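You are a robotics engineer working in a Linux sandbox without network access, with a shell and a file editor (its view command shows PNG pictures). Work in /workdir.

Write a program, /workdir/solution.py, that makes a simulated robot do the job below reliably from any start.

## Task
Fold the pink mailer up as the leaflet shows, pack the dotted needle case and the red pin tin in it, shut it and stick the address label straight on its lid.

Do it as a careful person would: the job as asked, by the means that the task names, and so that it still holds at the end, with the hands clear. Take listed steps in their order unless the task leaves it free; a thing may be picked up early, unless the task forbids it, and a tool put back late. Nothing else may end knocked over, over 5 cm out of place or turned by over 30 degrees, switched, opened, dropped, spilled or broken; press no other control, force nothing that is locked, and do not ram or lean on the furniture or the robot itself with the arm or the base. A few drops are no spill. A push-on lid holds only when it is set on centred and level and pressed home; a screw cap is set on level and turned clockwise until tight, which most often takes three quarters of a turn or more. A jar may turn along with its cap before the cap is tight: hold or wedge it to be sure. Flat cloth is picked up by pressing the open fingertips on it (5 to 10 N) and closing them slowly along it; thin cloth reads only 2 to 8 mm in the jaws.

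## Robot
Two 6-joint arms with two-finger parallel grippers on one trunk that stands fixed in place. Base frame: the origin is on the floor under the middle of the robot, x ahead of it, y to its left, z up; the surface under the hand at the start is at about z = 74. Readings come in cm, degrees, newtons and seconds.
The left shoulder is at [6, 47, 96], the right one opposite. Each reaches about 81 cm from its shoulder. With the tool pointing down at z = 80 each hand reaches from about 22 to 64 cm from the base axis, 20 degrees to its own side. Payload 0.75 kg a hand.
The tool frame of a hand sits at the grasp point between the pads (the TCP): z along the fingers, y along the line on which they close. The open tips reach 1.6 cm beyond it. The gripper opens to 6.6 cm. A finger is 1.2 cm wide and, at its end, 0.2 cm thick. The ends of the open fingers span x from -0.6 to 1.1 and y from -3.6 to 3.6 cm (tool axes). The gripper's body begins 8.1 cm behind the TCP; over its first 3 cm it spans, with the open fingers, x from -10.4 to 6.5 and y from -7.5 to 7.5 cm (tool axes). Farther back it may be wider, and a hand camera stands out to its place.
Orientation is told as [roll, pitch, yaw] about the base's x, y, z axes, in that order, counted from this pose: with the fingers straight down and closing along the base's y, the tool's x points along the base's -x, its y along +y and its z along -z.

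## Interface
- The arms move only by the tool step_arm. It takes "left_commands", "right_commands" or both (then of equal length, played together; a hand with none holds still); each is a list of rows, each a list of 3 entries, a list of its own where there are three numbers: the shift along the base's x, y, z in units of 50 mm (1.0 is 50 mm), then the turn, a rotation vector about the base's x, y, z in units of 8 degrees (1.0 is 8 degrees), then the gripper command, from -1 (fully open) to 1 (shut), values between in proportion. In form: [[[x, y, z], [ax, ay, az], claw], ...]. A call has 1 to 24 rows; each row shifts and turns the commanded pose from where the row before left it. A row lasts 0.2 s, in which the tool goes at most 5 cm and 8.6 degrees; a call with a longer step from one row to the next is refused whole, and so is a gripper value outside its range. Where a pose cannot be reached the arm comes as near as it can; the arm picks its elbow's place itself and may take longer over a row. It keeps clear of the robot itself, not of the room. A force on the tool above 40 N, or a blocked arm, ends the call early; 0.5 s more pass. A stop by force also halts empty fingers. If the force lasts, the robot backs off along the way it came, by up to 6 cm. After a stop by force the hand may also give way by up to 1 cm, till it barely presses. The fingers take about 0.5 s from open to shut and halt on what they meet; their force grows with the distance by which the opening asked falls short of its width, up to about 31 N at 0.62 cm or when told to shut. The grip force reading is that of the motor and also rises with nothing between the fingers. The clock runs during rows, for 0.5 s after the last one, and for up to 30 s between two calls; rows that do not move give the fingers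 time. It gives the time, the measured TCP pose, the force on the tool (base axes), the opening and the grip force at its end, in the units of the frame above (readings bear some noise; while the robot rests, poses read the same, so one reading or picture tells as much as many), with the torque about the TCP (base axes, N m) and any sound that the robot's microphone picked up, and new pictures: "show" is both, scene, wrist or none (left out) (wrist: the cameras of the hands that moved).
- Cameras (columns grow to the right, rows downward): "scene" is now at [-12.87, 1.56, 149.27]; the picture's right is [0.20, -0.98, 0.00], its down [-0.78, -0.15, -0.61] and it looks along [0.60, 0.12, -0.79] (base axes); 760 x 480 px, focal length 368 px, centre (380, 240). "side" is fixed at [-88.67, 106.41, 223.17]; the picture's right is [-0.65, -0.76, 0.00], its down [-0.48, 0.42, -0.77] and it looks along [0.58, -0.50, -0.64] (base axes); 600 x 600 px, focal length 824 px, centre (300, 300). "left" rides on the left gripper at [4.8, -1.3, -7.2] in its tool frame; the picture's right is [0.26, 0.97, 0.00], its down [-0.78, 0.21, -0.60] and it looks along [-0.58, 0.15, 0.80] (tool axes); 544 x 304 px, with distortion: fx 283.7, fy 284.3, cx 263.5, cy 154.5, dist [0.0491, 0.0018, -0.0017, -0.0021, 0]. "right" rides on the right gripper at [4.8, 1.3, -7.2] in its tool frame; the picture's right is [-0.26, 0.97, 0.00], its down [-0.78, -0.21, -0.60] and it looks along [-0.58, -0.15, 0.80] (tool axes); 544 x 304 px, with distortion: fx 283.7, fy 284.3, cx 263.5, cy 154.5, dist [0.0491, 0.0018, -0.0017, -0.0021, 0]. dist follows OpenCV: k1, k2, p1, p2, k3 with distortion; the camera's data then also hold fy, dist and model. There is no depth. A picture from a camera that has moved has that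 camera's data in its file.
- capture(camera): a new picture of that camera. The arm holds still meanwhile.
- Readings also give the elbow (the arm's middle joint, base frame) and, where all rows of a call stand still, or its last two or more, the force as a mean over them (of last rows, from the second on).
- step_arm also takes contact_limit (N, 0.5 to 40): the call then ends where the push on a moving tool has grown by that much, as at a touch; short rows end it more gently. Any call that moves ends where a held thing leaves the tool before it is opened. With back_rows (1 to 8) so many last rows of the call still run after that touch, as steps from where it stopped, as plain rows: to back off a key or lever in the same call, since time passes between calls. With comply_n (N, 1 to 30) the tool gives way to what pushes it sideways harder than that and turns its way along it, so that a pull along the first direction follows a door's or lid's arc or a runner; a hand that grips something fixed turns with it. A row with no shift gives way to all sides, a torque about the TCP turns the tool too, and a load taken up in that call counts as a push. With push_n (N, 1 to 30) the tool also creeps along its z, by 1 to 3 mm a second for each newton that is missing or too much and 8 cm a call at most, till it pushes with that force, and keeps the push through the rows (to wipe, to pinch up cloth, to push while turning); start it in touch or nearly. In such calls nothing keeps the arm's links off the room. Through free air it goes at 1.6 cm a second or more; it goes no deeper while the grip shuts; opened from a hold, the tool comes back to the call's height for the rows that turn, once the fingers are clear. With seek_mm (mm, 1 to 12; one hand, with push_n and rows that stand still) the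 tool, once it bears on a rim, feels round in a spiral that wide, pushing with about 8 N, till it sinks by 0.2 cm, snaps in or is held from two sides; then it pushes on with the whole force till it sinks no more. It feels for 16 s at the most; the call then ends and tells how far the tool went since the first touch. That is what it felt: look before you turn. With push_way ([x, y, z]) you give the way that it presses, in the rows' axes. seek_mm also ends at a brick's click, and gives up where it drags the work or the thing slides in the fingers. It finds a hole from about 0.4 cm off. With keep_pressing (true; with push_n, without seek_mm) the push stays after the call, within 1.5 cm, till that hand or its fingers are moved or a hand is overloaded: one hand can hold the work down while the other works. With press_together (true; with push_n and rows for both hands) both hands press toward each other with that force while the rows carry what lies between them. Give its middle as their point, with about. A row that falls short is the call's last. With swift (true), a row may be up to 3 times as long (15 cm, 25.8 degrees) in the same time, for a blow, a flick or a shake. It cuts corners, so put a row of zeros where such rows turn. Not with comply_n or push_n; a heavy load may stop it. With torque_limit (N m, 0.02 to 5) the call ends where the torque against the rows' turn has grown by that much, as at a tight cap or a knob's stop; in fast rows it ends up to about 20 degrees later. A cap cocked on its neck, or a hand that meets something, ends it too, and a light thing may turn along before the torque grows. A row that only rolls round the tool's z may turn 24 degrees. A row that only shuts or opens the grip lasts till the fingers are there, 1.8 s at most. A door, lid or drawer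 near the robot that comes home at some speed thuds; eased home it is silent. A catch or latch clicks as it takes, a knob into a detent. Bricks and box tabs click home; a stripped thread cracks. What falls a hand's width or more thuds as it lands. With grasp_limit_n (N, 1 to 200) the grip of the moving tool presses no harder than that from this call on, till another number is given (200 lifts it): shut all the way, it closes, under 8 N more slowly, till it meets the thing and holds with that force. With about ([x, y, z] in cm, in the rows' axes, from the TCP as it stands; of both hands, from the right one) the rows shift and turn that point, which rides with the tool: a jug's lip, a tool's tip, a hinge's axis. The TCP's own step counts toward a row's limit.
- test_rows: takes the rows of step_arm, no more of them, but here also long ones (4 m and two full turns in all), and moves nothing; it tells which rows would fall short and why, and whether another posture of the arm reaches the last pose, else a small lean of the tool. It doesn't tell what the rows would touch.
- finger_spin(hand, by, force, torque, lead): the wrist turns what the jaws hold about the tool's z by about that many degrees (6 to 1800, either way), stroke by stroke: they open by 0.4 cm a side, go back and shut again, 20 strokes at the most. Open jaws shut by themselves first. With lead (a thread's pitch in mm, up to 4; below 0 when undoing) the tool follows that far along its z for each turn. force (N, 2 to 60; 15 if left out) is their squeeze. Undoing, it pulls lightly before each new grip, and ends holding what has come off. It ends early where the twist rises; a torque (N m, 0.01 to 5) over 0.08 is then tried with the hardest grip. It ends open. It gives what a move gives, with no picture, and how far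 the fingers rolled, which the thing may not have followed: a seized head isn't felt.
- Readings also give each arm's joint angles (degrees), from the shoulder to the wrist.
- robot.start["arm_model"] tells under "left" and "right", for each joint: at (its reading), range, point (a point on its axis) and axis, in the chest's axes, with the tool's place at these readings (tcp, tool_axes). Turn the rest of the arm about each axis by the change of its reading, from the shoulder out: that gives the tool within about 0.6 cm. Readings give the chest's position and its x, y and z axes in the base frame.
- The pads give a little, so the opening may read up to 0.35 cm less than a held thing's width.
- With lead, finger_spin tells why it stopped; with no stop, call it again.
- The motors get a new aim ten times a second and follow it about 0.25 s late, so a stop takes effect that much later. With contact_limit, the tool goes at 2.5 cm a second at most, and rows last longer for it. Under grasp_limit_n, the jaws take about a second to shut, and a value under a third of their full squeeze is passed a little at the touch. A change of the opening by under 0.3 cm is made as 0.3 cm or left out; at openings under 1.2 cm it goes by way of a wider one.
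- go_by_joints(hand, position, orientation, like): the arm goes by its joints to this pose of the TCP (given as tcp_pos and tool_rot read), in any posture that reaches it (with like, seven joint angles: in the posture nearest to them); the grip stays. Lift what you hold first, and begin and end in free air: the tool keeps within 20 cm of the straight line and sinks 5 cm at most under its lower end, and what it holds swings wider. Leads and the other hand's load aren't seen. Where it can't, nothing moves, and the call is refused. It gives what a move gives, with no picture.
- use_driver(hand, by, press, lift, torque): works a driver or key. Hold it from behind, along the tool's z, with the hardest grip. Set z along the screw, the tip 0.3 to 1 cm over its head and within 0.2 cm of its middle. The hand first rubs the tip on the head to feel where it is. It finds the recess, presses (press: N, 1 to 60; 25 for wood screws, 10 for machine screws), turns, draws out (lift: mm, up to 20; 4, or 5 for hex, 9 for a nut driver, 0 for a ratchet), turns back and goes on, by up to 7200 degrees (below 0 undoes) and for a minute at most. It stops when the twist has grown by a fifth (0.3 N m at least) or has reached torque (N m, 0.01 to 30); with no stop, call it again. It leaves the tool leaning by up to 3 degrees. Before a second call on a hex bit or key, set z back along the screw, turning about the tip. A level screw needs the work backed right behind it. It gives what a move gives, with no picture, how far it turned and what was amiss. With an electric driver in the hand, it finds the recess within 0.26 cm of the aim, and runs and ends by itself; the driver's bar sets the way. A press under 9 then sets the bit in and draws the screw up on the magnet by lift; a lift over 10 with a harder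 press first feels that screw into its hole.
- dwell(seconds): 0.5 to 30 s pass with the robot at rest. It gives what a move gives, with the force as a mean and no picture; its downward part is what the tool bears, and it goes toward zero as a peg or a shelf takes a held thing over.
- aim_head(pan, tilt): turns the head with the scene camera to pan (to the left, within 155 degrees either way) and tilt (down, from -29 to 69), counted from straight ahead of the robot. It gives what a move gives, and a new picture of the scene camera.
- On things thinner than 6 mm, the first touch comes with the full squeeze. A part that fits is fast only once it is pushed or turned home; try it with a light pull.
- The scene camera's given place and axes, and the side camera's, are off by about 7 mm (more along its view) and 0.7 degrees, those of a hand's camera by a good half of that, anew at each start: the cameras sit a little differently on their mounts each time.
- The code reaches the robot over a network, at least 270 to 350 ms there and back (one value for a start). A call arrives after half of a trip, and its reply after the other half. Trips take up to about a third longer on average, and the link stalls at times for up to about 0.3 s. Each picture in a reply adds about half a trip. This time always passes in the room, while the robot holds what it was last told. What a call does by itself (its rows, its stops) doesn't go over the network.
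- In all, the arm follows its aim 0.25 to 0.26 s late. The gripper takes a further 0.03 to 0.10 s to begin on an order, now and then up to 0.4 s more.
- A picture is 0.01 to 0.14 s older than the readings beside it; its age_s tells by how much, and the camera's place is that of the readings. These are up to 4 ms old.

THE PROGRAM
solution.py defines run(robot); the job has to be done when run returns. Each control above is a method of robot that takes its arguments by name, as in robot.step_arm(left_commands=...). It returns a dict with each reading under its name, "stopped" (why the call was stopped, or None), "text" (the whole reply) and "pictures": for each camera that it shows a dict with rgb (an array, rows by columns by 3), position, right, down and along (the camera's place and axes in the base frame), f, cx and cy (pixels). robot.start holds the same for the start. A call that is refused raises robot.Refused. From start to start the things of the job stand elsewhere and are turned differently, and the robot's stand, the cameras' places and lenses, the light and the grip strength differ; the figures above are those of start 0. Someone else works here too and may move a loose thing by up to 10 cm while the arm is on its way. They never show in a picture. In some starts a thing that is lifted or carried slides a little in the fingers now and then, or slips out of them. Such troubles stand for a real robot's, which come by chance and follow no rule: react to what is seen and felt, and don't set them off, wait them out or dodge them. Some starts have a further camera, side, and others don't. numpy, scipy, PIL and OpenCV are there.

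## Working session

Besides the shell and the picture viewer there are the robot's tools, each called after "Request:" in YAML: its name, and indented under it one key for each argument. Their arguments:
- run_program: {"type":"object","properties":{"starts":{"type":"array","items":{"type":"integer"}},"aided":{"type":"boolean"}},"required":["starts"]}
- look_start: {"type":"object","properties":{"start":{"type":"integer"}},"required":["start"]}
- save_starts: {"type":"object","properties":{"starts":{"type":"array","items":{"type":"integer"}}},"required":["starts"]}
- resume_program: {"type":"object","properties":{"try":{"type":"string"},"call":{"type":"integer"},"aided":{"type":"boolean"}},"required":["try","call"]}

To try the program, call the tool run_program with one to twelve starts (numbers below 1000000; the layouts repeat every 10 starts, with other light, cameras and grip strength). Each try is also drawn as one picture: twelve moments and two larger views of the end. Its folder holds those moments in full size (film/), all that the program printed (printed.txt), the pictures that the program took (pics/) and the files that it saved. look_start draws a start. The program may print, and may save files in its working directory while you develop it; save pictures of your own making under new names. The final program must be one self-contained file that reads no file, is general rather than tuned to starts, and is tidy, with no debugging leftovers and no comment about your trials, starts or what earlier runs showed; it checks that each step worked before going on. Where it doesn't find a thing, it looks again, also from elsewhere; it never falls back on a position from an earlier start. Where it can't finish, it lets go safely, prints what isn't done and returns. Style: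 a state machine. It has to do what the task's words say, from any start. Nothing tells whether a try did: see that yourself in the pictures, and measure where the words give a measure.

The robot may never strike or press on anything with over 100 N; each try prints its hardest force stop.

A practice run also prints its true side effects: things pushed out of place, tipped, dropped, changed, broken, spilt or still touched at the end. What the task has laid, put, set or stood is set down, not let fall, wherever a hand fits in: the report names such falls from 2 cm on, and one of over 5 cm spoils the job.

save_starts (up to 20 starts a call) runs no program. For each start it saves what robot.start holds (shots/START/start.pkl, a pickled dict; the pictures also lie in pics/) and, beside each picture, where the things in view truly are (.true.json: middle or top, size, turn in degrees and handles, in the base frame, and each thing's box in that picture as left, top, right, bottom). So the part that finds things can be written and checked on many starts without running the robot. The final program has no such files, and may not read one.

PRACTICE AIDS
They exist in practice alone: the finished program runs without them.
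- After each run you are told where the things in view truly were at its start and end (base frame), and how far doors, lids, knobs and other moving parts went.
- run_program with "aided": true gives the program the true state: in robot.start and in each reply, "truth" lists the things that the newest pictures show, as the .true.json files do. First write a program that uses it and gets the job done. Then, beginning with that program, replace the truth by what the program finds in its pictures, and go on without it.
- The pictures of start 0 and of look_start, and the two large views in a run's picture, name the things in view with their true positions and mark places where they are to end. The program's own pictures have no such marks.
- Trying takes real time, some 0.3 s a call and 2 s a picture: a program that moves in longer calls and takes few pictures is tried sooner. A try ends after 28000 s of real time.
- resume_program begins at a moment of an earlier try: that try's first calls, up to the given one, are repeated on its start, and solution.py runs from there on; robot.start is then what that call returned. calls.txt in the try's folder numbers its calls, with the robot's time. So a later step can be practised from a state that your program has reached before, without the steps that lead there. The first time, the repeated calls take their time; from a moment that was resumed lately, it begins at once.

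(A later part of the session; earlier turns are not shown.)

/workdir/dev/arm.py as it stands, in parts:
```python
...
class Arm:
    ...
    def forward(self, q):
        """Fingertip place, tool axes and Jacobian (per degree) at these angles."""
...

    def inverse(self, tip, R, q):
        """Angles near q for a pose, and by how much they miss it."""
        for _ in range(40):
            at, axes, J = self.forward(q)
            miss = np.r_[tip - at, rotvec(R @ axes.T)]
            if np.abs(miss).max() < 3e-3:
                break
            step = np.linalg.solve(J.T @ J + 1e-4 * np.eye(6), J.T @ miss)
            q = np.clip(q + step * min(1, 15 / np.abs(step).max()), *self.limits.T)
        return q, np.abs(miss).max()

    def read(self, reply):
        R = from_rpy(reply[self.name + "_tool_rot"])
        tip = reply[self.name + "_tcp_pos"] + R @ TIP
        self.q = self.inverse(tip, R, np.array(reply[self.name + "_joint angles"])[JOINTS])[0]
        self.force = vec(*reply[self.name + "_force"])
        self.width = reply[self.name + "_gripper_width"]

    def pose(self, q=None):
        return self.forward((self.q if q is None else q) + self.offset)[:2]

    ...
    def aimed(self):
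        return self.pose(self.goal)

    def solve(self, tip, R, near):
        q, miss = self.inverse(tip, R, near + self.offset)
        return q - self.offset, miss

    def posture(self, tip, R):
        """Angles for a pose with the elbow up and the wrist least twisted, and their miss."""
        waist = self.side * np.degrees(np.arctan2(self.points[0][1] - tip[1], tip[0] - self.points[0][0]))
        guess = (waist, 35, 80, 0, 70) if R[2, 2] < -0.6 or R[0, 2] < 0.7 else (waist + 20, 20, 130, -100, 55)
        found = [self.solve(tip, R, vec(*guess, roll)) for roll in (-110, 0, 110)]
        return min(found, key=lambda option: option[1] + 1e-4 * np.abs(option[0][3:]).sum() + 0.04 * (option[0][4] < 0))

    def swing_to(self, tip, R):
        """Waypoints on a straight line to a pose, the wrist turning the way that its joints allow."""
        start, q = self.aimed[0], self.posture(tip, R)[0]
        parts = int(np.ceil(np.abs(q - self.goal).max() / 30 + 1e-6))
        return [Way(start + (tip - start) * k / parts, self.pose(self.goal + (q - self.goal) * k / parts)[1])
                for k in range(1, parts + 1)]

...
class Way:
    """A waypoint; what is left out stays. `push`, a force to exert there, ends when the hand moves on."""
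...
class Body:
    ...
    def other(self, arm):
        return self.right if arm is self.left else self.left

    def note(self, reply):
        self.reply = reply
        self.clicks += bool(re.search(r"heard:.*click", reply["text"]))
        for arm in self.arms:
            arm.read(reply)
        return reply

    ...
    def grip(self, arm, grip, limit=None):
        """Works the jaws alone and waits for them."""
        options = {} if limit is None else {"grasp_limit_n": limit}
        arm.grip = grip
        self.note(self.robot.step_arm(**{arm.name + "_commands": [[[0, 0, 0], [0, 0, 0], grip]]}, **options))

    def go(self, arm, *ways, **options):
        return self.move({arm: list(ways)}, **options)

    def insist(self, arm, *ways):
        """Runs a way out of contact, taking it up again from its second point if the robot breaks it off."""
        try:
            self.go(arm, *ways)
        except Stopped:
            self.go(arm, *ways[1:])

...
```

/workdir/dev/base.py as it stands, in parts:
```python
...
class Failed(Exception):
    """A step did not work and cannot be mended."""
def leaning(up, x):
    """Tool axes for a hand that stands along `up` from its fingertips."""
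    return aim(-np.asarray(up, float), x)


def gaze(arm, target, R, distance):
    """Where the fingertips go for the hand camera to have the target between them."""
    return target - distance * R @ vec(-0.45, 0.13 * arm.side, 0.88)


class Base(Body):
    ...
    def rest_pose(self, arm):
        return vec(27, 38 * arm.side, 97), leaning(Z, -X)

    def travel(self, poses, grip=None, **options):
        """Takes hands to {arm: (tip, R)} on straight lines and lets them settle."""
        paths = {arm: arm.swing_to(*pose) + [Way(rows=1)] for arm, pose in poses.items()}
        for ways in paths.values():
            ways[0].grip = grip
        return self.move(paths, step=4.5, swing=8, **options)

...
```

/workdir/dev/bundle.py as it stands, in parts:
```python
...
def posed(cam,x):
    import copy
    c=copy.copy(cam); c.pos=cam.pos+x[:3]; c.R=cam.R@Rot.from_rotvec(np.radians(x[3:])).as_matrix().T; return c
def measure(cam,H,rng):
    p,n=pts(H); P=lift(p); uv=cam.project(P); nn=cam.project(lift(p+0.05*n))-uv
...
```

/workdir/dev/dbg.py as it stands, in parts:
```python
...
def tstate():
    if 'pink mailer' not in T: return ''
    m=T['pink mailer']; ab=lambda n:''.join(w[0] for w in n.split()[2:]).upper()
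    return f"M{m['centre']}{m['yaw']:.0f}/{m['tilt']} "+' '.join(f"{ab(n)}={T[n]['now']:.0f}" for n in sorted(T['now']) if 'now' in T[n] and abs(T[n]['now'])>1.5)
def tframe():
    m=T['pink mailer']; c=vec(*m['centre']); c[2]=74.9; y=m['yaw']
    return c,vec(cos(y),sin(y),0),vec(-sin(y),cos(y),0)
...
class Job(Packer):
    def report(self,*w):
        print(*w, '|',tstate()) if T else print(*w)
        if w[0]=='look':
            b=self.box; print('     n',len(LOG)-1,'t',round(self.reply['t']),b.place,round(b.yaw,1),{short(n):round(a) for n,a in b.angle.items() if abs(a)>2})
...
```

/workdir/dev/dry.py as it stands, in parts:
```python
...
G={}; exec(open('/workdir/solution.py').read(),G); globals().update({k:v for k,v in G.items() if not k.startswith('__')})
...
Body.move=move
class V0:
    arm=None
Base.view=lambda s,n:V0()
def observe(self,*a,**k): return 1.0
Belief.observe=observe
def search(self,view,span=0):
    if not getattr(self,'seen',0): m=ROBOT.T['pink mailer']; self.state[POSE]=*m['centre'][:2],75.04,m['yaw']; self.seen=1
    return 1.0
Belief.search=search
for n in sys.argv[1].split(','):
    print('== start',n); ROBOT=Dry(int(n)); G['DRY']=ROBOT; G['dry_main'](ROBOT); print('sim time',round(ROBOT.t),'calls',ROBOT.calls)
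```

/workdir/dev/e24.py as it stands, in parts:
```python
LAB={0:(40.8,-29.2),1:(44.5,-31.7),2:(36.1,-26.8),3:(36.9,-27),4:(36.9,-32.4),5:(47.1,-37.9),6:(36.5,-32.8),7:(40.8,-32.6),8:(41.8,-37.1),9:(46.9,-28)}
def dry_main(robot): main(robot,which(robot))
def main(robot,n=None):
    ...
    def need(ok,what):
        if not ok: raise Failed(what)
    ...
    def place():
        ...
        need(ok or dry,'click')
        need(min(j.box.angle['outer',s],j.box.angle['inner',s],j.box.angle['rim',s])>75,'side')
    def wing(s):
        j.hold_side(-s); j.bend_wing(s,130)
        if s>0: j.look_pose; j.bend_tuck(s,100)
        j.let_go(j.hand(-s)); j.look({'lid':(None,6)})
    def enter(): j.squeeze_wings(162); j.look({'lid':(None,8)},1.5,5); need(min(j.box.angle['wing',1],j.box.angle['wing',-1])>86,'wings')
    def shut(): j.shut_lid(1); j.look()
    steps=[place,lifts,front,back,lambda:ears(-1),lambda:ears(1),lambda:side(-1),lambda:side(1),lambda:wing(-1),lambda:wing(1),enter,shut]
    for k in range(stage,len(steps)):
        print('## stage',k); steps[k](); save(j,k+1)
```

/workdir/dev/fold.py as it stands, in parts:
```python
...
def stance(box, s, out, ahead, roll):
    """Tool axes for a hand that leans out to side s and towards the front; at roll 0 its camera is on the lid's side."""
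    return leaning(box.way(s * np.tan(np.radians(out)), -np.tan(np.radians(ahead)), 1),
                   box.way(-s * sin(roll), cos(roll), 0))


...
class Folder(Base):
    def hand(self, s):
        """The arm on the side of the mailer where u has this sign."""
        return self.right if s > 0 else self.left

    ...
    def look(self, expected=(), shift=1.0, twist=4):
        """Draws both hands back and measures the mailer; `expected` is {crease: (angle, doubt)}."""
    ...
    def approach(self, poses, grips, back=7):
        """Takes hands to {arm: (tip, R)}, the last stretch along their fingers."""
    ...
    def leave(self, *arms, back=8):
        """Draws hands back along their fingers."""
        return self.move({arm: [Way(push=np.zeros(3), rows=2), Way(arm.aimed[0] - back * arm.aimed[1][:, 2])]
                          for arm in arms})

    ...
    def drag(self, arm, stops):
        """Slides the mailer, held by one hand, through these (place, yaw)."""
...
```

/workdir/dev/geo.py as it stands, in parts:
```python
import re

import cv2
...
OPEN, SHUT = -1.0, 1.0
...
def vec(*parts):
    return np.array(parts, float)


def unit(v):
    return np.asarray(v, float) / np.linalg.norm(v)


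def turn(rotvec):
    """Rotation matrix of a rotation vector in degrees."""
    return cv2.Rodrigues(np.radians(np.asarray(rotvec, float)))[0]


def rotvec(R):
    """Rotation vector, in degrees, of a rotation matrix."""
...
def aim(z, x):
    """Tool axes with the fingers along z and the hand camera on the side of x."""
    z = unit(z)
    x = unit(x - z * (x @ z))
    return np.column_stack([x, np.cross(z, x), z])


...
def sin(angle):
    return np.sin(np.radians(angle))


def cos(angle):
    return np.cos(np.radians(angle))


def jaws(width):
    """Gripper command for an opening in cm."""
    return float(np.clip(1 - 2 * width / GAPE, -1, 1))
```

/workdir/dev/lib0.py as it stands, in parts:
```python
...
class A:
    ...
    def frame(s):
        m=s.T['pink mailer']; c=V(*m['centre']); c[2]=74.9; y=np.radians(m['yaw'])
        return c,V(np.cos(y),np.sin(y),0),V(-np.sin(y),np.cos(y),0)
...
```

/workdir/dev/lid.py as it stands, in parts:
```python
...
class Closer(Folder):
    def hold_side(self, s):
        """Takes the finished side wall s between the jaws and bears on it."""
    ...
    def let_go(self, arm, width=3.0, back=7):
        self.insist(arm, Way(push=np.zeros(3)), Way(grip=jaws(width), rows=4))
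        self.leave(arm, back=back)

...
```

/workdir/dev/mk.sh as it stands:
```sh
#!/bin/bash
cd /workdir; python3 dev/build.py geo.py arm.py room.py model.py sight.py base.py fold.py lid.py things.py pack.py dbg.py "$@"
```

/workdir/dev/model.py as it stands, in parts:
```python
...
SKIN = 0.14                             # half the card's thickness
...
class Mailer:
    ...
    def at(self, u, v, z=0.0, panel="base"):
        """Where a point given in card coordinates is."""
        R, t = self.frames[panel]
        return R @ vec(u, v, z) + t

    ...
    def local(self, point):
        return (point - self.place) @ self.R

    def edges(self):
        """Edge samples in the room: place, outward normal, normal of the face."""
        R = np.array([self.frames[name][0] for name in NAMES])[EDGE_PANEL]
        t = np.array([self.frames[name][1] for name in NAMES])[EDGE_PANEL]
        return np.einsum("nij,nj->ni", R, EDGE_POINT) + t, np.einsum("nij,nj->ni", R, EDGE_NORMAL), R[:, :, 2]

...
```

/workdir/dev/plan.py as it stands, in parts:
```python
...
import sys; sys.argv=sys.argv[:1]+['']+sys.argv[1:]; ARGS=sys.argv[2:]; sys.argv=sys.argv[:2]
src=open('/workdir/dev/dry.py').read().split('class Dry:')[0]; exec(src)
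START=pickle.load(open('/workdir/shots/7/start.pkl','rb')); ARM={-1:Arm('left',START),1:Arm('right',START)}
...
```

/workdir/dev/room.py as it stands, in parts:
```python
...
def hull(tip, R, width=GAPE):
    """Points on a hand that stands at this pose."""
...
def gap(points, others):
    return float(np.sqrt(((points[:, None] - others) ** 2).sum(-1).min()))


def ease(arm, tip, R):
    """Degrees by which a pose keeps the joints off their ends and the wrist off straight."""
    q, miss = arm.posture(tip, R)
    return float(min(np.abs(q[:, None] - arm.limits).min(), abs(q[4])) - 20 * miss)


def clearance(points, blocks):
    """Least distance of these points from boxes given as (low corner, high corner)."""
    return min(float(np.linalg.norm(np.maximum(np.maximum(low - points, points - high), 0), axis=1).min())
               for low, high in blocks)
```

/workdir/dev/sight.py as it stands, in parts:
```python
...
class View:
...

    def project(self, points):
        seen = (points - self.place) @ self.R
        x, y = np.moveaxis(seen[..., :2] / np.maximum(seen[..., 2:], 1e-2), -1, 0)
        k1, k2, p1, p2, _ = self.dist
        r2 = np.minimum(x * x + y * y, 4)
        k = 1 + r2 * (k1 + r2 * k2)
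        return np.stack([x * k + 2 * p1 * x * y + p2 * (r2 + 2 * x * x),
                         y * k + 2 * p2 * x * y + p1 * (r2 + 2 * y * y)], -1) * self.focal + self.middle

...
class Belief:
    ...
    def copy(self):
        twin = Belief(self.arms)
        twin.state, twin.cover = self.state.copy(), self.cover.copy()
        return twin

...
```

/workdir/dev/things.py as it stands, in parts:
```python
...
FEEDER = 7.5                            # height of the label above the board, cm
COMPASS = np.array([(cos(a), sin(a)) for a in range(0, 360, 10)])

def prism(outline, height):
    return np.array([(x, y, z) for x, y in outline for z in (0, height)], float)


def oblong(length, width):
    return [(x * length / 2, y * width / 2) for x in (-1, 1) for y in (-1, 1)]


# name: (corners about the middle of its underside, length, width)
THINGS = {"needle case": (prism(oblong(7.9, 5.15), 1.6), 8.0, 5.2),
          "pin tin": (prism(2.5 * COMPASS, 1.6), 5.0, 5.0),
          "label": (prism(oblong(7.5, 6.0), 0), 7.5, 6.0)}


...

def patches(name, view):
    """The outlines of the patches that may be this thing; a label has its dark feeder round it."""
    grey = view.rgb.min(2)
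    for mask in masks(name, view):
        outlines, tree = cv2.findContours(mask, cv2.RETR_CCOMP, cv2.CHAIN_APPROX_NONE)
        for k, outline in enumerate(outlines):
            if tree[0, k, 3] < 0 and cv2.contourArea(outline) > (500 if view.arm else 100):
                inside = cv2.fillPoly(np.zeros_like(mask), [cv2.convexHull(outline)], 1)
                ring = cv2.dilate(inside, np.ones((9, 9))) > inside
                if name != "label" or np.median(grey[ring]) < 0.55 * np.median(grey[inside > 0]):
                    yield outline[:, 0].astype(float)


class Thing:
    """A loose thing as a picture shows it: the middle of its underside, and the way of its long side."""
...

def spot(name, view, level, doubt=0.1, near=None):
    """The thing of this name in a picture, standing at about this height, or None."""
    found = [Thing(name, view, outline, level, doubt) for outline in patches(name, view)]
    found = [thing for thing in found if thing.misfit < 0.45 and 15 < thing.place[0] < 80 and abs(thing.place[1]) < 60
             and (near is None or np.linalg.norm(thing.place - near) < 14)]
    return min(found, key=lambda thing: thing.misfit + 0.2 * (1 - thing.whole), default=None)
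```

```bash
cd /workdir/dev; cp pack.py ../tmp/pack_old.py; python3 - <<'E'
import re
s=open('things.py').read()
s=s.replace('''def prism(outline, height):
    return np.array([(x, y, z) for x, y in outline for z in (0, height)], float)


def oblong(length, width):
    return [(x * length / 2, y * width / 2) for x in (-1, 1) for y in (-1, 1)]


# name: (corners about the middle of its underside, length, width)
THINGS = {"needle case": (prism(oblong(7.9, 5.15), 1.6), 8.0, 5.2),
          "pin tin": (prism(2.5 * COMPASS, 1.6), 5.0, 5.0),
          "label": (prism(oblong(7.5, 6.0), 0), 7.5, 6.0)}
''','''def oblong(length, width, z):
    return [(x * length / 2, y * width / 2, z) for x in (-1, 1) for y in (-1, 1)]


# name: (corners about the middle of its underside, length, width)
THINGS = {"needle case": (np.array(oblong(7.9, 5.1, 0.1) + oblong(7.9, 5.1, 0.8) + oblong(7.3, 4.5, 1.45)), 8.0, 5.2),
          "pin tin": (np.array([(*2.5 * way, z) for way in COMPASS for z in (0, 1.6)]), 5.0, 5.0),
          "label": (np.array(oblong(7.5, 6.0, 0)), 7.5, 6.0)}
''')
s=s.replace('''def patches(name, view):
    """The outlines of the patches that may be this thing; a label has its dark feeder round it."""''','''def patches(name, view, framed):
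    """The outlines of the patches that may be this thing; `framed` ones have something dark round them."""''')
s=s.replace('if name != "label" or np.median','if not framed or np.median')
s=s[:s.index('def spot(')]+'''def spot(name, view, level, doubt=0.1, near=None, within=14.0):
    """The thing of this name in a picture, standing at about this height, or None."""
    def likely(place):
        return 15 < place[0] < 80 and abs(place[1]) < 60 if near is None else np.linalg.norm(place - near) < within

    found = [Thing(name, view, outline, level, doubt) for outline in patches(name, view, name == "label" and within > 5)]
    return min((thing for thing in found if thing.misfit < 0.45 and likely(thing.place)),
               key=lambda thing: thing.misfit + 0.2 * (1 - thing.whole), default=None)
'''
open('things.py','w').write(s)
s=open('sight.py').read()
s=s.replace('''    def project(self, points):''','''    def within(self, origin, axes):
        """The same picture with places counted in another frame."""
        twin = copy.copy(self)
        twin.place, twin.R = (self.place - origin) @ axes, axes.T @ self.R
        return twin

    def project(self, points):''',1)
open('sight.py','w').write(s)
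s=open('geo.py').read()
s=s.replace('import re\n','import copy\nimport re\n',1)
open('geo.py','w').write(s)
E
cat > pack.py <<'E'

# ------------------------------------------------------- packing, labelling

BERTHS = {"needle case": (-3.0, 0.3), "pin tin": (3.2, 0.0)}    # where the things lie in the box, (u, v)
LABEL_U, LABEL_V, BITE = 2.3, 15.55, 1.4                        # the label's place on the lid; how much of it is pinched


def tell(seen):
    return seen and (seen.place, round(seen.yaw, 1), round(seen.misfit, 2), round(seen.whole, 2))


class Packer(Closer):
    def find(self, name):
        """Looks for a loose thing with the head, the hands drawn aside in various ways, then with a hand."""
        level = self.level + FEEDER * (name == "label")
        arm = self.right if name == "label" else self.left
        for aside, pan in ((vec(0, 0, 0), 0), (vec(-2, 9, 8), 15), (vec(-1, -24, 9), 15)):
            poses = {hand: self.rest_pose(hand) for hand in self.arms}
            poses[arm] = poses[arm][0] + aside * (1, arm.side, 1), poses[arm][1]
            self.travel(poses, OPEN, grasp_limit_n=200)
            self.note(self.robot.aim_head(pan=pan * arm.side, tilt=52))
            seen = spot(name, self.view("scene"), level)
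            self.report("  find", name, tell(seen))
            if seen:
                return seen
        for x, y in ((34, 24), (50, 24), (34, 38), (50, 38)):
            self.travel({arm: (vec(x, y * arm.side, 100), leaning(Z, -X))}, show="wrist")
            seen = spot(name, self.view(arm.name), level, 0.3)
            if seen:
                return seen
        raise Failed(f"the {name} is not to be seen")

    def inspect(self, arm, thing, R, distance=9):
        """Looks at a thing from close by, following it if it has been moved; None if it is not seen."""
        for _ in range(3):
            self.travel({arm: (gaze(arm, thing.place + Z, R, distance), R)}, OPEN, show="wrist", grasp_limit_n=200)
            seen = spot(thing.name, self.view(arm.name), thing.place[2], 0.3, thing.place)
            self.report("  inspect", thing.name, tell(seen))
            if seen is None or np.linalg.norm(seen.place - thing.place) < 2.5:
                return seen
            thing = seen
        return None

    def packing_stance(self):
        return leaning(Z - 0.2 * self.box.v, self.box.v)

    def grasp_stance(self, arm, thing):
        """The best tool axes for taking a thing across its width."""
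        ways = [thing.along, -thing.along] if thing.name == "needle case" else [vec(*way, 0) for way in COMPASS[::3]]
        out, card = unit((thing.place - arm.points[0]) * (1, 1, 0)), self.box.edges()[0]
        roll, options = arm.posture(self.box.place, self.packing_stance())[0][5], []
        for way in ways:
            for lean in (0, 0.1, 0.2):
                R = leaning(Z - 0.2 * way - lean * (out - way * (out @ way)), way)
                body = np.vstack([hull(thing.place, R), hull(gaze(arm, thing.place + Z, R, 9), R)])
                free = min(ease(arm, thing.place + 9 * Z, R), ease(arm, thing.place, R),
                           5 * gap(body, card), 5 * clearance(body, self.blocks), 12)
                options.append((free - 40 * lean - 0.02 * abs(arm.posture(thing.place, R)[0][5] - roll), R))
                if free == 12:
                    break
        return max(options, key=lambda option: option[0])[1]

    def set_down(self, arm, tip):
        """Lowers the fingertips gently onto whatever lies at about this place."""
        self.go(arm, Way(tip + 1.5 * Z, rows=2), Way(tip + 0.5 * Z, rows=3), holding=arm.grip == SHUT)
        self.go(arm, Way(rows=6), free=False, holding=arm.grip == SHUT, push_n=2, push_way=[0, 0, -1])
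        arm.goal, arm.told, arm.lead = arm.q.copy(), self.anchor(arm), np.zeros(6)

    def pick(self, arm, thing):
        """Takes a thing from the board; True if it is in the jaws."""
        R = self.grasp_stance(arm, thing)
        for close in (False, True):
            if close:
                self.go(arm, Way(thing.place + 4 * Z, R), Way(thing.place + 2.8 * Z, rows=3), Way(), show="wrist")
                seen = spot(thing.name, self.view(arm.name), thing.place[2], 0.3, thing.place, 2.5)
                self.report("  near", tell(seen))
            else:
                seen = self.inspect(arm, thing, R)
            if seen is None:
                return False
            thing = seen
            if thing.name == "needle case":
                twist = (thing.yaw - np.degrees(np.arctan2(R[1, 0], R[0, 0])) + 90) % 180 - 90
                if abs(twist) > 25:
                    return False
                R = turn(Z * twist) @ R
        tip = vec(*thing.place[:2], self.level + 0.3 if thing.place[2] > self.level - 0.6 else self.level - 0.3)
        self.go(arm, Way(tip + 2 * Z, R, rows=2), Way(tip + 0.6 * Z, rows=3), Way(tip, rows=3), Way())
        self.grip(arm, SHUT, 25)
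        self.report("  picked", arm.width, arm.tip - tip, arm.force)
        return abs(arm.width - THINGS[thing.name][2]) < 0.5

    def stow(self, arm, name):
        """Carries the thing in the jaws low to the box and sets it down inside."""
        box, R, (start, held) = self.box, self.packing_stance(), arm.pose()
        above = max(start[2] - self.level, 0.2)
        berth = box.at(*BERTHS[name], SKIN + above)
        self.go(arm, Way(start + 2.7 * Z, rows=4), holding=True)
        self.go(arm, *arm.swing_to(vec(*box.at(-23, 0)[:2], start[2] + 2.7), R), step=2, holding=True)
        self.go(arm, Way(box.at(-15, 0, 7.2 + above)), Way(berth + 7 * Z), Way(rows=2), step=2, holding=True, show="wrist")
        seen = spot(name, self.view(arm.name), arm.tip[2] - above, 0.3, arm.tip - above * Z, 4)
        self.report("  held", arm.width, tell(seen), arm.tip)
        if seen:
            berth = berth + box.v * np.clip((arm.tip - seen.place) @ box.v, -0.9, 0.9)
        self.go(arm, Way(berth + 5.5 * Z, rows=2), Way(berth + 1.0 * Z, rows=5), Way(berth - 0.2 * Z, rows=5), Way(),
                free=False, holding=True)
        self.report("  down", box.local(arm.tip), arm.force, arm.width)
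        inward = -0.3 * np.sign(BERTHS[name][0]) * box.u
        self.insist(arm, Way(), Way(berth + inward + 0.1 * Z, grip=jaws(arm.width + 0.8), rows=3), Way(rows=2),
                    Way(berth + inward - 2.5 * R[:, 2], rows=3), Way(berth + inward - 8 * R[:, 2]))
        self.go(arm, Way(grip=OPEN, rows=3), show="wrist", grasp_limit_n=200)
        seen = spot(name, self.view(arm.name), box.place[2] + SKIN, 0.3, berth, 5)
        self.report("  lies", tell(seen), seen and box.local(seen.place))
        self.go(arm, Way(box.at(-20, -1.5, 11)))
        return seen is not None

    @staticmethod
    def label_stance(along, rise):
        """Tool axes for fingers that point along a label, dipping by this angle, one above the other."""
        return aim(along * cos(rise) - Z * sin(rise), np.cross(Z, along))

    def take_label(self, arm, label):
        """Pinches the end of the label that stands over the feeder's edge, and peels it off."""
        label = self.inspect(arm, label, self.label_stance(label.along, 55), 8)
        if label is None:
            return False
        along, R = label.along, self.label_stance(label.along, 30)
        tip = label.place - (3.75 - BITE) * along
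        self.travel({arm: (tip - 1.8 * along + 0.5 * Z, R)}, jaws(3.6), show="wrist")
        seen = spot("label", self.view(arm.name), label.place[2], 0.3, label.place)
        self.report("  near", tell(seen))
        if seen is None or np.linalg.norm(seen.place - label.place) > 1.5:
            return False
        tip = seen.place - (3.75 - BITE) * along
        self.go(arm, Way(tip - 1.2 * along, rows=2), Way(tip, rows=4), Way(), Way(grip=jaws(1.5), rows=2), Way(grip=SHUT, rows=5))
        self.report("  pinched", arm.width, arm.force)
        self.go(arm, *[Way(tip + up * Z + on * along, rows=5) for up, on in ((1.5, 0.2), (3.5, 0.8), (6, 1.5))])
        return True

    def held_label(self, arm, view):
        """The middle of the far edge of the label in the jaws and the way in which it points, or None."""
        tip, R = arm.pose()
        axes = turn(4 * R[:, 0]) @ np.column_stack([R[:, 2], R[:, 0], R[:, 1]])
        seen = spot("label", view.within(tip, axes), 0, 0.3, (3.75 - BITE) * X, 3)
        self.report("  in hand", tell(seen))
        return seen and (tip + axes @ (seen.place + 3.75 * seen.along), axes @ seen.along)

    def on_lid(self, u, v, z=0.0):
        """A point of the shut lid, counted from the label's place."""
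        return self.box.at(LABEL_U + u, LABEL_V + v, -SKIN - z, "lid") * (1, 1, 1) - 2 * 0 * Z

    def lay_label(self, arm, helper):
        """Sets the far edge of the label on the lid, lays it down towards the near edge and lets it go under the other hand."""
        box = self.box
        middle = box.at(LABEL_U, LABEL_V, -SKIN, "lid")
        far, R, reach = middle + 3.75 * box.v, self.label_stance(box.v, 30), 7.5 - BITE
        watch = stance(box, -1, 35, -10, -90)
        self.go(arm, *arm.swing_to(far - reach * R[:, 2] + 6 * Z, R), step=2.5)
        self.travel({arm: (far - reach * R[:, 2] + 2 * Z, R), helper: (gaze(helper, middle + 2 * Z, watch, 10), watch)}, show="wrist")
        view = self.view(helper.name)
        held = self.held_label(arm, view)
        if held is None:
            return False
        edge, way = held
        twist = turn(Z * np.degrees(np.arctan2(way @ box.u, way @ box.v)))
        chord, R = twist @ (arm.tip - edge), twist @ arm.pose()[1]
        self.report("  chord", box.local(edge), chord @ box.R, rotvec(twist))
        slope, ways = np.degrees(np.arctan2(chord[2], -chord @ box.v)), [Way(far + chord + 0.8 * Z, R, rows=3), Way(far + chord, rows=4)]
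        for k in np.linspace(0, 1, 5)[1:]:
            ways.append(Way(far + (1 - 0.01 * k) * turn(k * (slope - 5) * box.u) @ chord, turn(4 * k * box.u) @ R, rows=3))
        self.go(arm, *ways[:2], show="wrist")
        self.report("  edge down", arm.force)
        self.go(arm, *ways[2:], Way(), show="wrist")
        self.view(helper.name)
        self.report("  laid", box.local(arm.tip), arm.force)
        press = stance(box, -1, 18, -12, -90)
        self.approach({helper: (middle + 1.8 * box.v + 0.1 * Z, press)}, {helper: SHUT}, 5)
        self.press(helper, 7)
        tip, R = arm.aimed
        self.insist(arm, Way(), Way(tip + 0.35 * Z, grip=jaws(0.9), rows=4), Way(rows=2), Way(tip + 0.35 * Z - 2.2 * R[:, 2], rows=6),
                    Way(tip - 2.2 * R[:, 2] + 7 * Z, turn(-20 * box.u) @ R))
        self.report("  let go")
        self.travel({arm: self.rest_pose(arm)}, OPEN, show="both")
        return True

    def smooth_label(self, arm):
        """Strokes the label down with the fingertips, from its far end to its near one."""
        box = self.box
        middle, R = box.at(LABEL_U, LABEL_V, -SKIN, "lid"), stance(box, -1, 0, -8, 180)
        for width in (1.6, 4.4):
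            self.go(arm, Way(push=np.zeros(3)), Way(arm.aimed[0] + 1.5 * Z))
            self.go(arm, *arm.swing_to(middle + 2.9 * box.v + 1.5 * Z, R), Way(grip=jaws(width), rows=2), Way(middle + 2.9 * box.v + 0.1 * Z, rows=3))
            self.go(arm, Way(rows=4), Way(middle - 3.2 * box.v + 0.1 * Z, rows=14), Way(rows=2), free=False, push_n=5, push_way=[0, 0, -1])
            self.report("  stroked", box.local(arm.tip), arm.force)
        self.leave(arm, back=6)
        self.travel({arm: (gaze(arm, middle, R, 9), R)}, OPEN, show="wrist")
        seen = spot("label", self.view(arm.name), middle[2], 0.3, middle, 4)
        self.report("  label", tell(seen), seen and box.local(seen.place))
        return seen
E
python3 - <<'E'
import re
s=open('/workdir/dev/pack.py').read()
s=re.sub(r'    def set_down\(.*?(?=    def pick)','',s,flags=re.S)
s=re.sub(r'    def on_lid\(.*?(?=    def lay_label)','',s,flags=re.S)
open('/workdir/dev/pack.py','w').write(s)
s=open('/workdir/dev/e24.py').read()
s=s.replace("    steps=[place,","""    def pack(name):
        WATCH[:]=['dotted needle case' if name=='needle case' else 'red pin tin']
        t=j.find(name); need(j.pick(j.left,t) or dry,'pick'); need(j.stow(j.left,name) or dry,'stow')
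    def label():
        WATCH[:]=['address label']
        t=j.find('label'); need(j.take_label(j.right,t),'take'); need(j.lay_label(j.right,j.left),'lay'); j.smooth_label(j.left); j.look()
    steps=[place,""").replace("lambda:wing(-1),lambda:wing(1),enter,shut]","lambda:(pack('needle case'),pack('pin tin'),j.look(),wing(-1)),lambda:wing(1),enter,shut,label]")
open('/workdir/dev/e24.py','w').write(s)
s=open('/workdir/dev/dbg.py').read()
s=s.replace("print(*w, '|',tstate()) if T else print(*w)","print(*w, '|',tstate() if not WATCH or w[0]=='look' else watch()) if T else print(*w)")
s=s.replace("def tframe():","""WATCH=[]
def watch():
    t=T.get(WATCH[0]); m=T.get('pink mailer')
    if not t or not m: return ''
    c,u,v=tframe(); d=vec(*t['centre'])-c
    return f"{'' if WATCH[0] in T['now'] else 'old '}{t['centre']} uvz{vec(d@u,d@v,d[2])} yaw{t['yaw']-m['yaw']:.0f}/{t['tilt']} M{m['centre']}{m['yaw']:.0f}"
def tframe():""")
open('/workdir/dev/dbg.py','w').write(s)
s=open('/workdir/dev/dry.py').read()
s=s.replace("class V0:\n    arm=None\n","""class V0:
    arm=None
    def within(s,o,a): return 'frame'
def fake_spot(name,view,level,doubt=0.1,near=None,within=14.):
    t=object.__new__(Thing); t.name=name; t.misfit=0; t.whole=1
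    tr=ROBOT.T[{'label':'address label','needle case':'dotted needle case','pin tin':'red pin tin'}[name]]
    t.yaw=0 if view=='frame' else (tr['yaw']+90*(name=='label')+90)%180-90
    t.place=vec(*tr['centre'][:2],level) if near is None else np.array(near,float)
    return t
G['spot']=fake_spot
""")
open('/workdir/dev/dry.py','w').write(s)
E
cd /workdir; dev/mk.sh e24.py; python3 dev/dry.py 6,2,9 | awk '/## stage 8/{p=1} /== start/{p=0;print} p' | grep "\[[a-z_]*:\|##\|==\|rror" | cut -c1-220
```

```text
== start 6
## stage 8
    [stow:1594] l finger-front 0.5 @2
    [insist:322] l finger-front 0.5 @0
    [hold_side:1293] r finger-front 0.2 @3
    [hold_side:1295] r finger-('rim', 1) -0.1 @0
    [bend_wing:1318] r finger-('rim', 1) -0.1 @0
    [bend_wing:1318] r finger-('rim', 1) -0.1 @0; l rail-tuck 0.3 @4
    [bend_wing:1320] r finger-('rim', 1) -0.1 @0
    [insist:322] r finger-('rim', 1) -0.1 @0; r finger-front 0.2 @1
    [let_go:1301] r finger-front 0.2 @0
## stage 9
    [hold_side:1293] l finger-front 0.2 @3
    [hold_side:1295] l finger-('rim', -1) -0.1 @0
    [bend_wing:1318] l finger-('rim', -1) -0.1 @0
    [bend_wing:1318] l finger-('rim', -1) -0.1 @0; r rail-tuck 0.3 @4
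    [bend_wing:1320] l finger-('rim', -1) -0.1 @0
    [bend_tuck:1337] l finger-('rim', -1) -0.1 @0; r finger-tuck -0.1 @3
    [bend_tuck:1337] l finger-('rim', -1) -0.1 @0; r finger-tuck -0.1 @3
    [bend_tuck:1341] l finger-('rim', -1) -0.1 @0; r finger-tuck -0.1 @0
    [insist:322] r finger-tuck 0.1 @0
    [insist:322] l finger-('rim', -1) -0.1 @0; l finger-front 0.2 @1
    [let_go:1301] l finger-front 0.2 @0
## stage 10
    [squeeze_wings:1362] l finger-('wing', -1) -0.1 @2; r finger-('wing', 1) -0.1 @2
    [squeeze_wings:1362] l finger-('wing', -1) -0.1 @0; r finger-('wing', 1) -0.1 @0
    [squeeze_wings:1364] l finger-('wing', -1) -0.1 @2; r finger-('wing', 1) -0.1 @2
## stage 11
    [shut_lid:1413] r rail-tuck 0.5 @0
    [shut_lid:1413] r rail-tuck 0.5 @0
    [shut_lid:1413] r rail-tuck 0.5 @0
    [shut_lid:1413] r rail-tuck 0.5 @0
    [shut_lid:1413] r rail-tuck 0.5 @0
    [shut_lid:1414] r rail-tuck 0.5 @0
    [shut_lid:1416] r rail-tuck -0.0 @1
## stage 12
    [inspect:1531] r limit 0.0 [ 49.8 -10.9 140.6 -48.1  36.6 175. ] @5
    [take_label:1618] r plate -0.7 d405@6
    [take_label:1624] r plate -0.2 rail@0
    [insist:322] r plate 0.2 rail@3; hands 0.4 @4
    [lay_label:1668] hands -0.6 @0
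    [smooth_label:1677] l reach -4.6 @5; l limit 0.0 [51.5 70.  13.7 12.6 95.  13.1] @2
    [smooth_label:1677] l reach -3.8 @0; l limit 0.0 [53.3 70.  12.2  6.1 96.7 53.7] @2
    [smooth_label:1681] l reach -0.6 @0
== start 2
## stage 8
    [stow:1588] l d405-('wing', -1) -0.1 @1
    [stow:1594] l finger-front 0.5 @2
    [insist:322] l finger-front 0.5 @0
    [hold_side:1293] r finger-front 0.2 @3
    [hold_side:1295] r finger-('rim', 1) -0.1 @0
    [bend_wing:1318] r finger-('rim', 1) -0.1 @0
    [bend_wing:1318] r finger-('rim', 1) -0.1 @0; l rail-tuck 0.3 @4
    [bend_wing:1320] r finger-('rim', 1) -0.1 @0
    [insist:322] r finger-('rim', 1) -0.1 @0; r finger-front 0.2 @1
    [let_go:1301] r finger-front 0.2 @0
## stage 9
    [hold_side:1293] l finger-front 0.2 @3
    [hold_side:1295] l finger-('rim', -1) -0.1 @0
    [bend_wing:1318] l finger-('rim', -1) -0.1 @0
    [bend_wing:1318] r reach -1.1 @4; r limit 0.0 [ 59.3  70.    2.  -18.4 112.   86.1] @4; l finger-('rim', -1) -0.1 @0
    [bend_wing:1320] r reach -28.4 @3; r limit 0.0 [ 59.3  70.    2.  -18.5 113.6  85.6] @0; l finger-('rim', -1) -0.1 @0
    [insist:322] r limit 0.0 [ 55.7  70.    2.  -18.6 126.   26.8] @0
    [let_go:1301] r reach -3.5 @1; r limit 0.0 [ 55.7  70.    2.  -18.6 126.   26.8] @0
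    [bend_tuck:1332] r reach -1.9 @2; r finger-tuck 0.1 @4
    [bend_tuck:1337] r reach -32.4 @5; r limit 0.0 [ 47.9  68.7   2.   14.  102.8 -37.4] @0; l finger-('rim', -1) -0.1 @0; r finger-tuck -0.1 @1
    [bend_tuck:1337] r reach -62.4 @4; r limit 0.0 [ 54.9  70.    2.  -13.5 121.5 -48.4] @0; l finger-('rim', -1) -0.1 @0
    [bend_tuck:1341] r reach -54.0 @0; r limit 0.0 [ 60.5  70.    2.  -41.1 124.9 -78.4] @0; l finger-('rim', -1) -0.1 @0
    [insist:322] r limit 0.0 [ 60.7  70.    2.  -33.4 126.  -69.9] @0
    [let_go:1301] r reach -3.9 @1; r limit 0.0 [ 60.7  70.    2.  -33.4 126.  -69.9] @0
    [insist:322] l finger-('rim', -1) -0.1 @0; l finger-front 0.2 @1
    [let_go:1301] l finger-front 0.2 @0
    [look:955] r reach -36.4 @3; r limit 0.0 [ 63.4  70.    2.  -33.5 126.  -71.7] @0; hands -0.9 @0
## stage 10
    [squeeze_wings:1360] r reach -53.6 @5; r limit 0.0 [ 45.8  69.5   2.  -12.4 125.3 -73. ] @0
    [squeeze_wings:1362] r reach -51.9 @0; r limit 0.0 [ 30.1  70.    2.   77.1 119.5 175. ] @0
    [squeeze_wings:1362] r reach -49.2 @0; r limit 0.0 [ 33.7  70.    2.   71.7 120.4 175. ] @0; l finger-('wing', -1) -0.1 @2
    [squeeze_wings:1362] r reach -47.0 @0; r limit 0.0 [ 35.4  70.    2.   66.5 121.1 175. ] @0; l finger-('wing', -1) -0.1 @0
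    [squeeze_wings:1364] r reach -51.7 @9; r limit 0.0 [ 36.   70.    2.   63.7 121.3 175. ] @0; l finger-('wing', -1) -0.1 @1; l finger-lid -0.1 @1
    [squeeze_wings:1365] r reach -1.5 @1; r limit 0.0 [ 31.   70.    2.   76.  119.7 175. ] @0
    [look:955] r reach -41.8 @4; r limit 0.0 [ 27.1  70.    2.   77.9 125.4 175. ] @0
## stage 11
    [shut_lid:1405] r reach -1.1 @1
    [steer:1393] r reach -0.3 @0
    [shut_lid:1413] r rail-tuck 0.5 @0
    [shut_lid:1413] r rail-tuck 0.5 @0
    [shut_lid:1413] r rail-tuck 0.5 @0
    [shut_lid:1413] r rail-tuck 0.5 @0
    [shut_lid:1413] r rail-tuck 0.5 @0
    [shut_lid:1414] r rail-tuck 0.5 @0
    [shut_lid:1416] r rail-tuck -0.0 @1
## stage 12
    [inspect:1531] r limit 0.0 [  58.6   -2.3  131.1  -47.2   42.9 -175. ] @6
    [take_label:1618] r plate -0.7 rail@2
    [take_label:1624] r plate -0.7 rail@0
    [insist:322] r reach 0.4 @4; r limit 0.0 [  76.3   37.6   73.6  -47.7   65.5 -175. ] @4; r plate 0.2 rail@3; hands 0.4 @4
    [lay_label:1668] hands -0.5 @0
== start 9
## stage 8
    [pick:1577] l tips-table 0.3 @2
    [stow:1594] l finger-front 0.5 @2
    [insist:322] l finger-front 0.5 @0
    [hold_side:1293] r finger-front 0.2 @3
    [hold_side:1295] r finger-('rim', 1) -0.1 @0
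    [bend_wing:1318] r finger-('rim', 1) -0.1 @0
    [bend_wing:1318] r finger-('rim', 1) -0.1 @0; l rail-tuck 0.3 @4
    [bend_wing:1320] r finger-('rim', 1) -0.1 @0
    [insist:322] r finger-('rim', 1) -0.1 @0; r finger-front 0.2 @1
    [let_go:1301] r finger-front 0.2 @0
## stage 9
    [hold_side:1293] l finger-front 0.2 @3
    [hold_side:1295] l finger-('rim', -1) -0.1 @0
    [bend_wing:1318] l finger-('rim', -1) -0.1 @0
    [bend_wing:1318] r reach -2.0 @4; l finger-('rim', -1) -0.1 @0
    [bend_wing:1320] l finger-('rim', -1) -0.1 @0
    [bend_tuck:1332] r reach -1.9 @3; r finger-tuck -0.1 @5
    [bend_tuck:1337] r reach -0.3 @0; r limit 0.0 [ 46.1  68.1   2.   14.2 102.6 -39.3] @0; l finger-('rim', -1) -0.1 @0; r finger-tuck -0.1 @5
    [bend_tuck:1337] l finger-('rim', -1) -0.1 @0; r finger-tuck -0.1 @4
    [bend_tuck:1341] l finger-('rim', -1) -0.1 @0; r finger-tuck -0.1 @0
    [insist:322] r finger-tuck 0.1 @0
    [insist:322] l finger-('rim', -1) -0.1 @0; l finger-front 0.2 @1
    [let_go:1301] l finger-front 0.2 @0
## stage 10
    [squeeze_wings:1362] l finger-('wing', -1) -0.1 @2; r finger-('wing', 1) -0.1 @2
    [squeeze_wings:1362] l finger-('wing', -1) -0.1 @0; r finger-('wing', 1) -0.1 @0
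    [squeeze_wings:1364] l finger-('wing', -1) -0.1 @2; r finger-('wing', 1) -0.1 @2
## stage 11
    [shut_lid:1405] r reach -1.2 @4
    [steer:1393] r reach -26.8 @4; r limit 0.0 [ 50.2  70.    2.    1.6 105.7 -40.1] @1; r finger-tuck -0.1 @1
    [steer:1399] r limit 0.0 [ 58.   70.    2.   -0.6 126.  -33.6] @0
    [steer:1399] r limit 0.0 [ 58.   70.    2.   -0.6 126.  -33.6] @0
    [steer:1393] r reach -37.2 @1; r limit 0.0 [ 58.2  70.    2.   -1.2 126.  -33.8] @0
    [steer:1399] r limit 0.0 [ 60.3  70.    2.  -18.  126.  -55.6] @0
    [steer:1399] r limit 0.0 [ 60.3  70.    2.  -18.  126.  -55.6] @0
    [steer:1393] r reach -46.4 @0; r limit 0.0 [ 60.6  70.    2.  -19.3 126.  -56.8] @0
    [steer:1399] r limit 0.0 [ 62.4  70.    2.  -28.7 126.  -69.4] @0
    [steer:1399] r limit 0.0 [ 62.4  70.    2.  -28.7 126.  -69.4] @0
    [steer:1393] r reach -61.0 @1; r limit 0.0 [ 62.6  70.    2.  -29.9 126.  -70.5] @0
    [steer:1399] r limit 0.0 [ 66.9  70.    2.  -45.2 126.  -84.2] @0
    [steer:1399] r limit 0.0 [ 66.9  70.    2.  -45.2 126.  -84.2] @0
    [shut_lid:1411] r reach -32.0 @0; r limit 0.0 [ 66.5  70.    2.  -41.4 126.  -79.6] @0
    [shut_lid:1411] r reach -16.9 @1; r limit 0.0 [ 56.9  70.    2.   11.2 126.  -22.5] @0
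    [shut_lid:1413] r limit 0.0 [ 56.   70.    2.   16.6 126.  -18.6] @0
    [shut_lid:1413] r limit 0.0 [ 56.   70.    2.   16.6 126.  -18.6] @0
    [shut_lid:1413] r limit 0.0 [ 56.   70.    2.   16.6 126.  -18.6] @0
    [shut_lid:1413] r limit 0.0 [ 56.   70.    2.   16.6 126.  -18.6] @0
    [shut_lid:1413] r limit 0.0 [ 56.   70.    2.   16.6 126.  -18.6] @0
    [shut_lid:1414] r limit 0.0 [ 56.   70.    2.   16.6 126.  -18.6] @0
    [shut_lid:1416] r reach -3.3 @1; r limit 0.0 [ 56.   70.    2.   16.6 126.  -18.6] @0
    [look:955] r reach -36.0 @3; r limit 0.0 [ 54.1  70.    2.   16.5 126.  -17.8] @0
## stage 12
    [find:1515] r reach -82.8 @4; r limit 0.0 [ 51.   70.    2.   24.  126.   16.7] @0
    [inspect:1531] r reach -60.8 @4; r limit 0.0 [ 17.6  70.    2.   90.3 125.2 159.5] @0
    [take_label:1618] r reach -57.0 @1; r limit 0.0 [ 34.4  70.    2.  -59.  126.   16. ] @0
    [take_label:1624] r reach -27.2 @0; r limit 0.0 [  58.    70.     2.   -87.1   94.6 -175. ] @0
    [take_label:1626] r reach -25.6 @0; r limit 0.0 [  56.4   70.     2.   -90.7   90.9 -175. ] @0
    [lay_label:1643] r reach -25.2 @2; r limit 0.0 [  55.8   70.     2.   -88.7   89.4 -175. ] @0
    [lay_label:1644] r reach -24.9 @2; r limit 0.0 [  78.6   70.     2.   -84.3   99.5 -175. ] @0
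    [lay_label:1656] r reach -26.7 @1; r limit 0.0 [  78.8   70.     2.   -84.7   99.5 -175. ] @0
    [lay_label:1658] r reach -26.2 @3; r limit 0.0 [  79.8   70.     2.   -86.5   93.1 -175. ] @0
    [insist:322] r reach -8.2 @4; r limit 0.0 [  79.9   70.     2.   -86.7   91.6 -175. ] @0
    [lay_label:1668] r reach -75.2 @4; r limit 0.0 [  80.5   70.     2.   -74.8  109.6 -175. ] @0; hands 0.3 @5
    [look:955] r reach -46.5 @2; r limit 0.0 [  29.3   70.     2.   -91.8  125.4 -112.6] @0
```

```bash
cd /workdir/dev; python3 - <<'E'
import re
s=open('arm.py').read()
old=s[s.index("    def inverse(self"):s.index("    def read(self")]
new='''    def inverse(self, tip, R, q):
        """Angles near q for a pose, or for the nearest that can be reached, and by how much they miss it."""
        best, damping, (low, high) = None, 1e-4, self.limits.T
        for _ in range(40):
            at, axes, J = self.forward(q)
            miss = np.r_[tip - at, rotvec(R @ axes.T)]
            if best is None or miss @ miss < best[1] @ best[1] - 1e-5:
                best, damping = (q, miss, J), max(damping / 4, 1e-4)
            else:
                (q, miss, J), damping = best, damping * 10
            if np.abs(miss).max() < 5e-3 or damping > 1:
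                break
            pull = J.T @ miss
            J = J * ~((q <= low) & (pull < 0) | (q >= high) & (pull > 0))
            step = np.linalg.solve(J.T @ J + damping * np.eye(6), J.T @ miss)
            q = np.clip(q + step * min(1, 15 / max(np.abs(step).max(), 1e-9)), low, high)
        return best[0], np.abs(best[1]).max()

'''
s=s.replace(old,new)
open('arm.py','w').write(s)

s=open('pack.py').read()
s=s.replace('''        label = self.inspect(arm, label, self.label_stance(label.along, 55), 8)
''','''        self.travel({arm: (label.place + 13 * Z, self.label_stance(X, 90))}, OPEN)
        label = self.inspect(arm, label, self.label_stance(label.along, 55), 8)
''')
s=s.replace("self.travel({arm: (tip - 1.8 * along + 0.5 * Z, R)}, jaws(3.6), show=\"wrist\")","self.travel({arm: (tip - 1.8 * along + 0.5 * Z, self.label_stance(along, 42))}, jaws(3.6), show=\"wrist\")")
s=s.replace("Way(tip - 1.2 * along, rows=2), Way(tip, rows=4), Way(), Way(grip","Way(tip - 1.0 * along, self.label_stance(along, 38), rows=2), Way(tip, R, rows=4), Way(),\n                Way(grip")
s=s.replace("watch = stance(box, -1, 35, -10, -90)","watch = stance(box, -1, 40, 0, 90)")
s=s.replace("press = stance(box, -1, 18, -12, -90)","press = stance(box, -1, 30, -8, 90)")
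s=s.replace('''Way(tip + 0.35 * Z - 2.2 * R[:, 2], rows=6),
                    Way(tip - 2.2 * R[:, 2] + 7 * Z, turn(-20 * box.u) @ R))
        self.report("  let go")
        self.travel({arm: self.rest_pose(arm)}, OPEN, show="both")
''','''
                    Way(tip + 1.4 * Z - 1.8 * box.v, self.label_stance(box.v, 42), rows=7), Way(tip + 4 * Z - 2.4 * box.v + 8 * box.u))
        self.report("  let go")
        self.travel({arm: (box.at(22, -2, 16), self.label_stance(X, 90))}, OPEN, show="both")
''')
old=s[s.index("    def smooth_label"):]
new='''    def smooth_label(self, arm):
        """Strokes the label down with both fingertips, from its middle outwards."""
        box = self.box
        middle, R = box.at(LABEL_U, LABEL_V, -SKIN, "lid"), stance(box, -1, 25, 0, 90)
        for width in (1.2, 3.6, 6.0):
            start = middle - 2.0 * box.u + 0.3 * Z
            self.go(arm, Way(push=np.zeros(3)), Way(arm.aimed[0] * (1, 1, 0) + (middle[2] + 2) * Z, rows=2),
                    Way(start + 1.7 * Z, R, jaws(width), rows=3), Way(start, rows=3))
            self.go(arm, Way(rows=4), Way(start + 4.8 * box.u, rows=12), Way(), free=False, push_n=5, push_way=[0, 0, -1])
            self.report("  stroked", box.local(arm.tip), arm.force)
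        self.leave(arm, back=6)
        self.travel({arm: (gaze(arm, middle, R, 9), R)}, OPEN, show="wrist")
        seen = spot("label", self.view(arm.name), middle[2], 0.3, middle, 4)
        self.report("  label", tell(seen), seen and box.local(seen.place))
        return seen
'''
s=s.replace(old,new)
open('pack.py','w').write(s)
s=open('e24.py').read()
s=s.replace("    def pack(name):","""    def centre():
        goal=vec(*CENTRE,j.box.place[2])
        if np.linalg.norm(j.box.place-goal)>2 or abs(j.box.yaw+90)>5:
            if j.hold_side(-1) or dry: j.drag(j.left,[(goal,-90)])
            j.let_go(j.left); j.look()
    def pack(name):""").replace("lambda:(pack('needle case')","lambda:(centre(),pack('needle case')").replace("def dry_main","CENTRE=(35.5,-1.5)\ndef dry_main")
open('e24.py','w').write(s)
E
cat > d.sh <<'E'
#!/bin/bash
# d.sh starts first_stage : compact dry-run warnings
cd /workdir; python3 dev/dry.py $1 2>&1 | awk -v s="## stage ${2:-0}" '$0==s{p=1} /== start/{p=(s=="## stage 0");print;next} p||/rror|File/' | grep "\[[a-z_]*:\|==\|rror\|File\|^sim" | sed -E "s/[lr] finger-(front|tuck|lid|\('(rim|wing)', -?1\)) -?0\.[0-9] @[0-9]+;? ?//g; s/[lr] rail-tuck -?0\.[0-9] @[0-9]+;? ?//g; s/[lr] tips-table 0\.[0-9] @[0-9]+;? ?//g${X:+; $X}" | grep -v "\] *$" | uniq | cut -c1-${W:-170} | head -${N:-40}
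E
chmod +x d.sh; cd ..; dev/mk.sh e24.py; dev/d.sh 6,2,9 8
```

```text
== start 6
    [inspect:1538] r reach 0.5 @2; r limit 0.0 [ 49.2 -11.2 140.3 -46.8  36.6 175. ] @2
    [take_label:1632] r plate 0.5 rail@0
sim time 847 calls 317
== start 2
    [inspect:1538] r reach 0.5 @9; r limit 0.0 [  58.9   -2.1  131.3  -48.    42.8 -175. ] @9
    [take_label:1632] r plate 0.1 rail@1
    [insist:329] r plate 0.3 rail@3
sim time 869 calls 325
== start 9
    [drag:1106] l finger-('inner', -1) -0.0 @1; 
    [insist:329] r plate 0.3 rail@3
sim time 858 calls 323
```

```bash
cd /workdir; cat > tmp/p11.py <<'E'
exec(open('/workdir/dev/plan.py').read())
a=ARM[1]
for sg in (1,-1):
  print('camera',sg)
  for lx,ly in ((36.1,-26.8),(36.5,-32.8),(41.8,-37.1),(47.1,-37.9),(46.9,-28)):
    L=vec(lx,ly,82.4); S=lambda r:aim(X*cos(r)-Z*sin(r),sg*Y); tip=L-2.35*X
    seq=[(L+13*Z,S(90)),(gaze(a,L+Z,S(55),8),S(55)),(tip-1.8*X+.5*Z,S(42)),(tip,S(30)),(tip+6*Z+1.5*X,S(30)),(vec(33.4,-4,90),S(30)),(vec(33.4,-4,81),S(26))]
    print(lx,ly,*[np.round(a.posture(*p)[0][3:]).astype(int) for p in seq])
E
python3 tmp/p11.py
```

```text
camera 1
36.1 -26.8 [  0  73 123] [ -49   41 -175] [ -93   42 -123] [-107   55 -104] [ -99   51 -123] [ -71   64 -150] [ -81   63 -133]
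36.5 -32.8 [  0  72 114] [-48  36 175] [-108   39 -115] [-122   57  -95] [-111   47 -118] [ -71   64 -150] [ -81   63 -133]
41.8 -37.1 [  0  74 105] [-44  27 159] [-133   32 -110] [-145   55  -94] [-135   39 -111] [ -71   64 -150] [ -81   63 -133]
47.1 -37.9 [  0  77 102] [-38  24 147] [-141   27 -110] [-152   49  -97] [-144   34 -109] [ -71   64 -150] [ -81   63 -133]
46.9 -28 [  0  80 115] [-43  34 163] [-107   31 -129] [-125   47 -109] [-115   39 -125] [ -71   64 -150] [ -81   63 -133]
camera -1
36.1 -26.8 [  0  73 -56] [-51  36   2] [-92  42  57] [-106   55   75] [-98  51  56] [-71  64  30] [-80  64  46]
36.5 -32.8 [  0  72 -65] [-49  29 -11] [-107   39   64] [-120   57   84] [-110   47   62] [-71  64  30] [-80  64  46]
41.8 -37.1 [  0  74 -74] [-39  18 -36] [-131   32   69] [-143   54   85] [-133   39   68] [-71  64  30] [-80  64  46]
47.1 -37.9 [  0  77 -77] [-31  15 -49] [-138   27   68] [-150   48   83] [-142   34   69] [-71  64  30] [-80  64  46]
46.9 -28 [  0  80 -65] [-47  26 -18] [-106   32   50] [-124   47   70] [-114   39   54] [-71  64  30] [-80  64  46]
```

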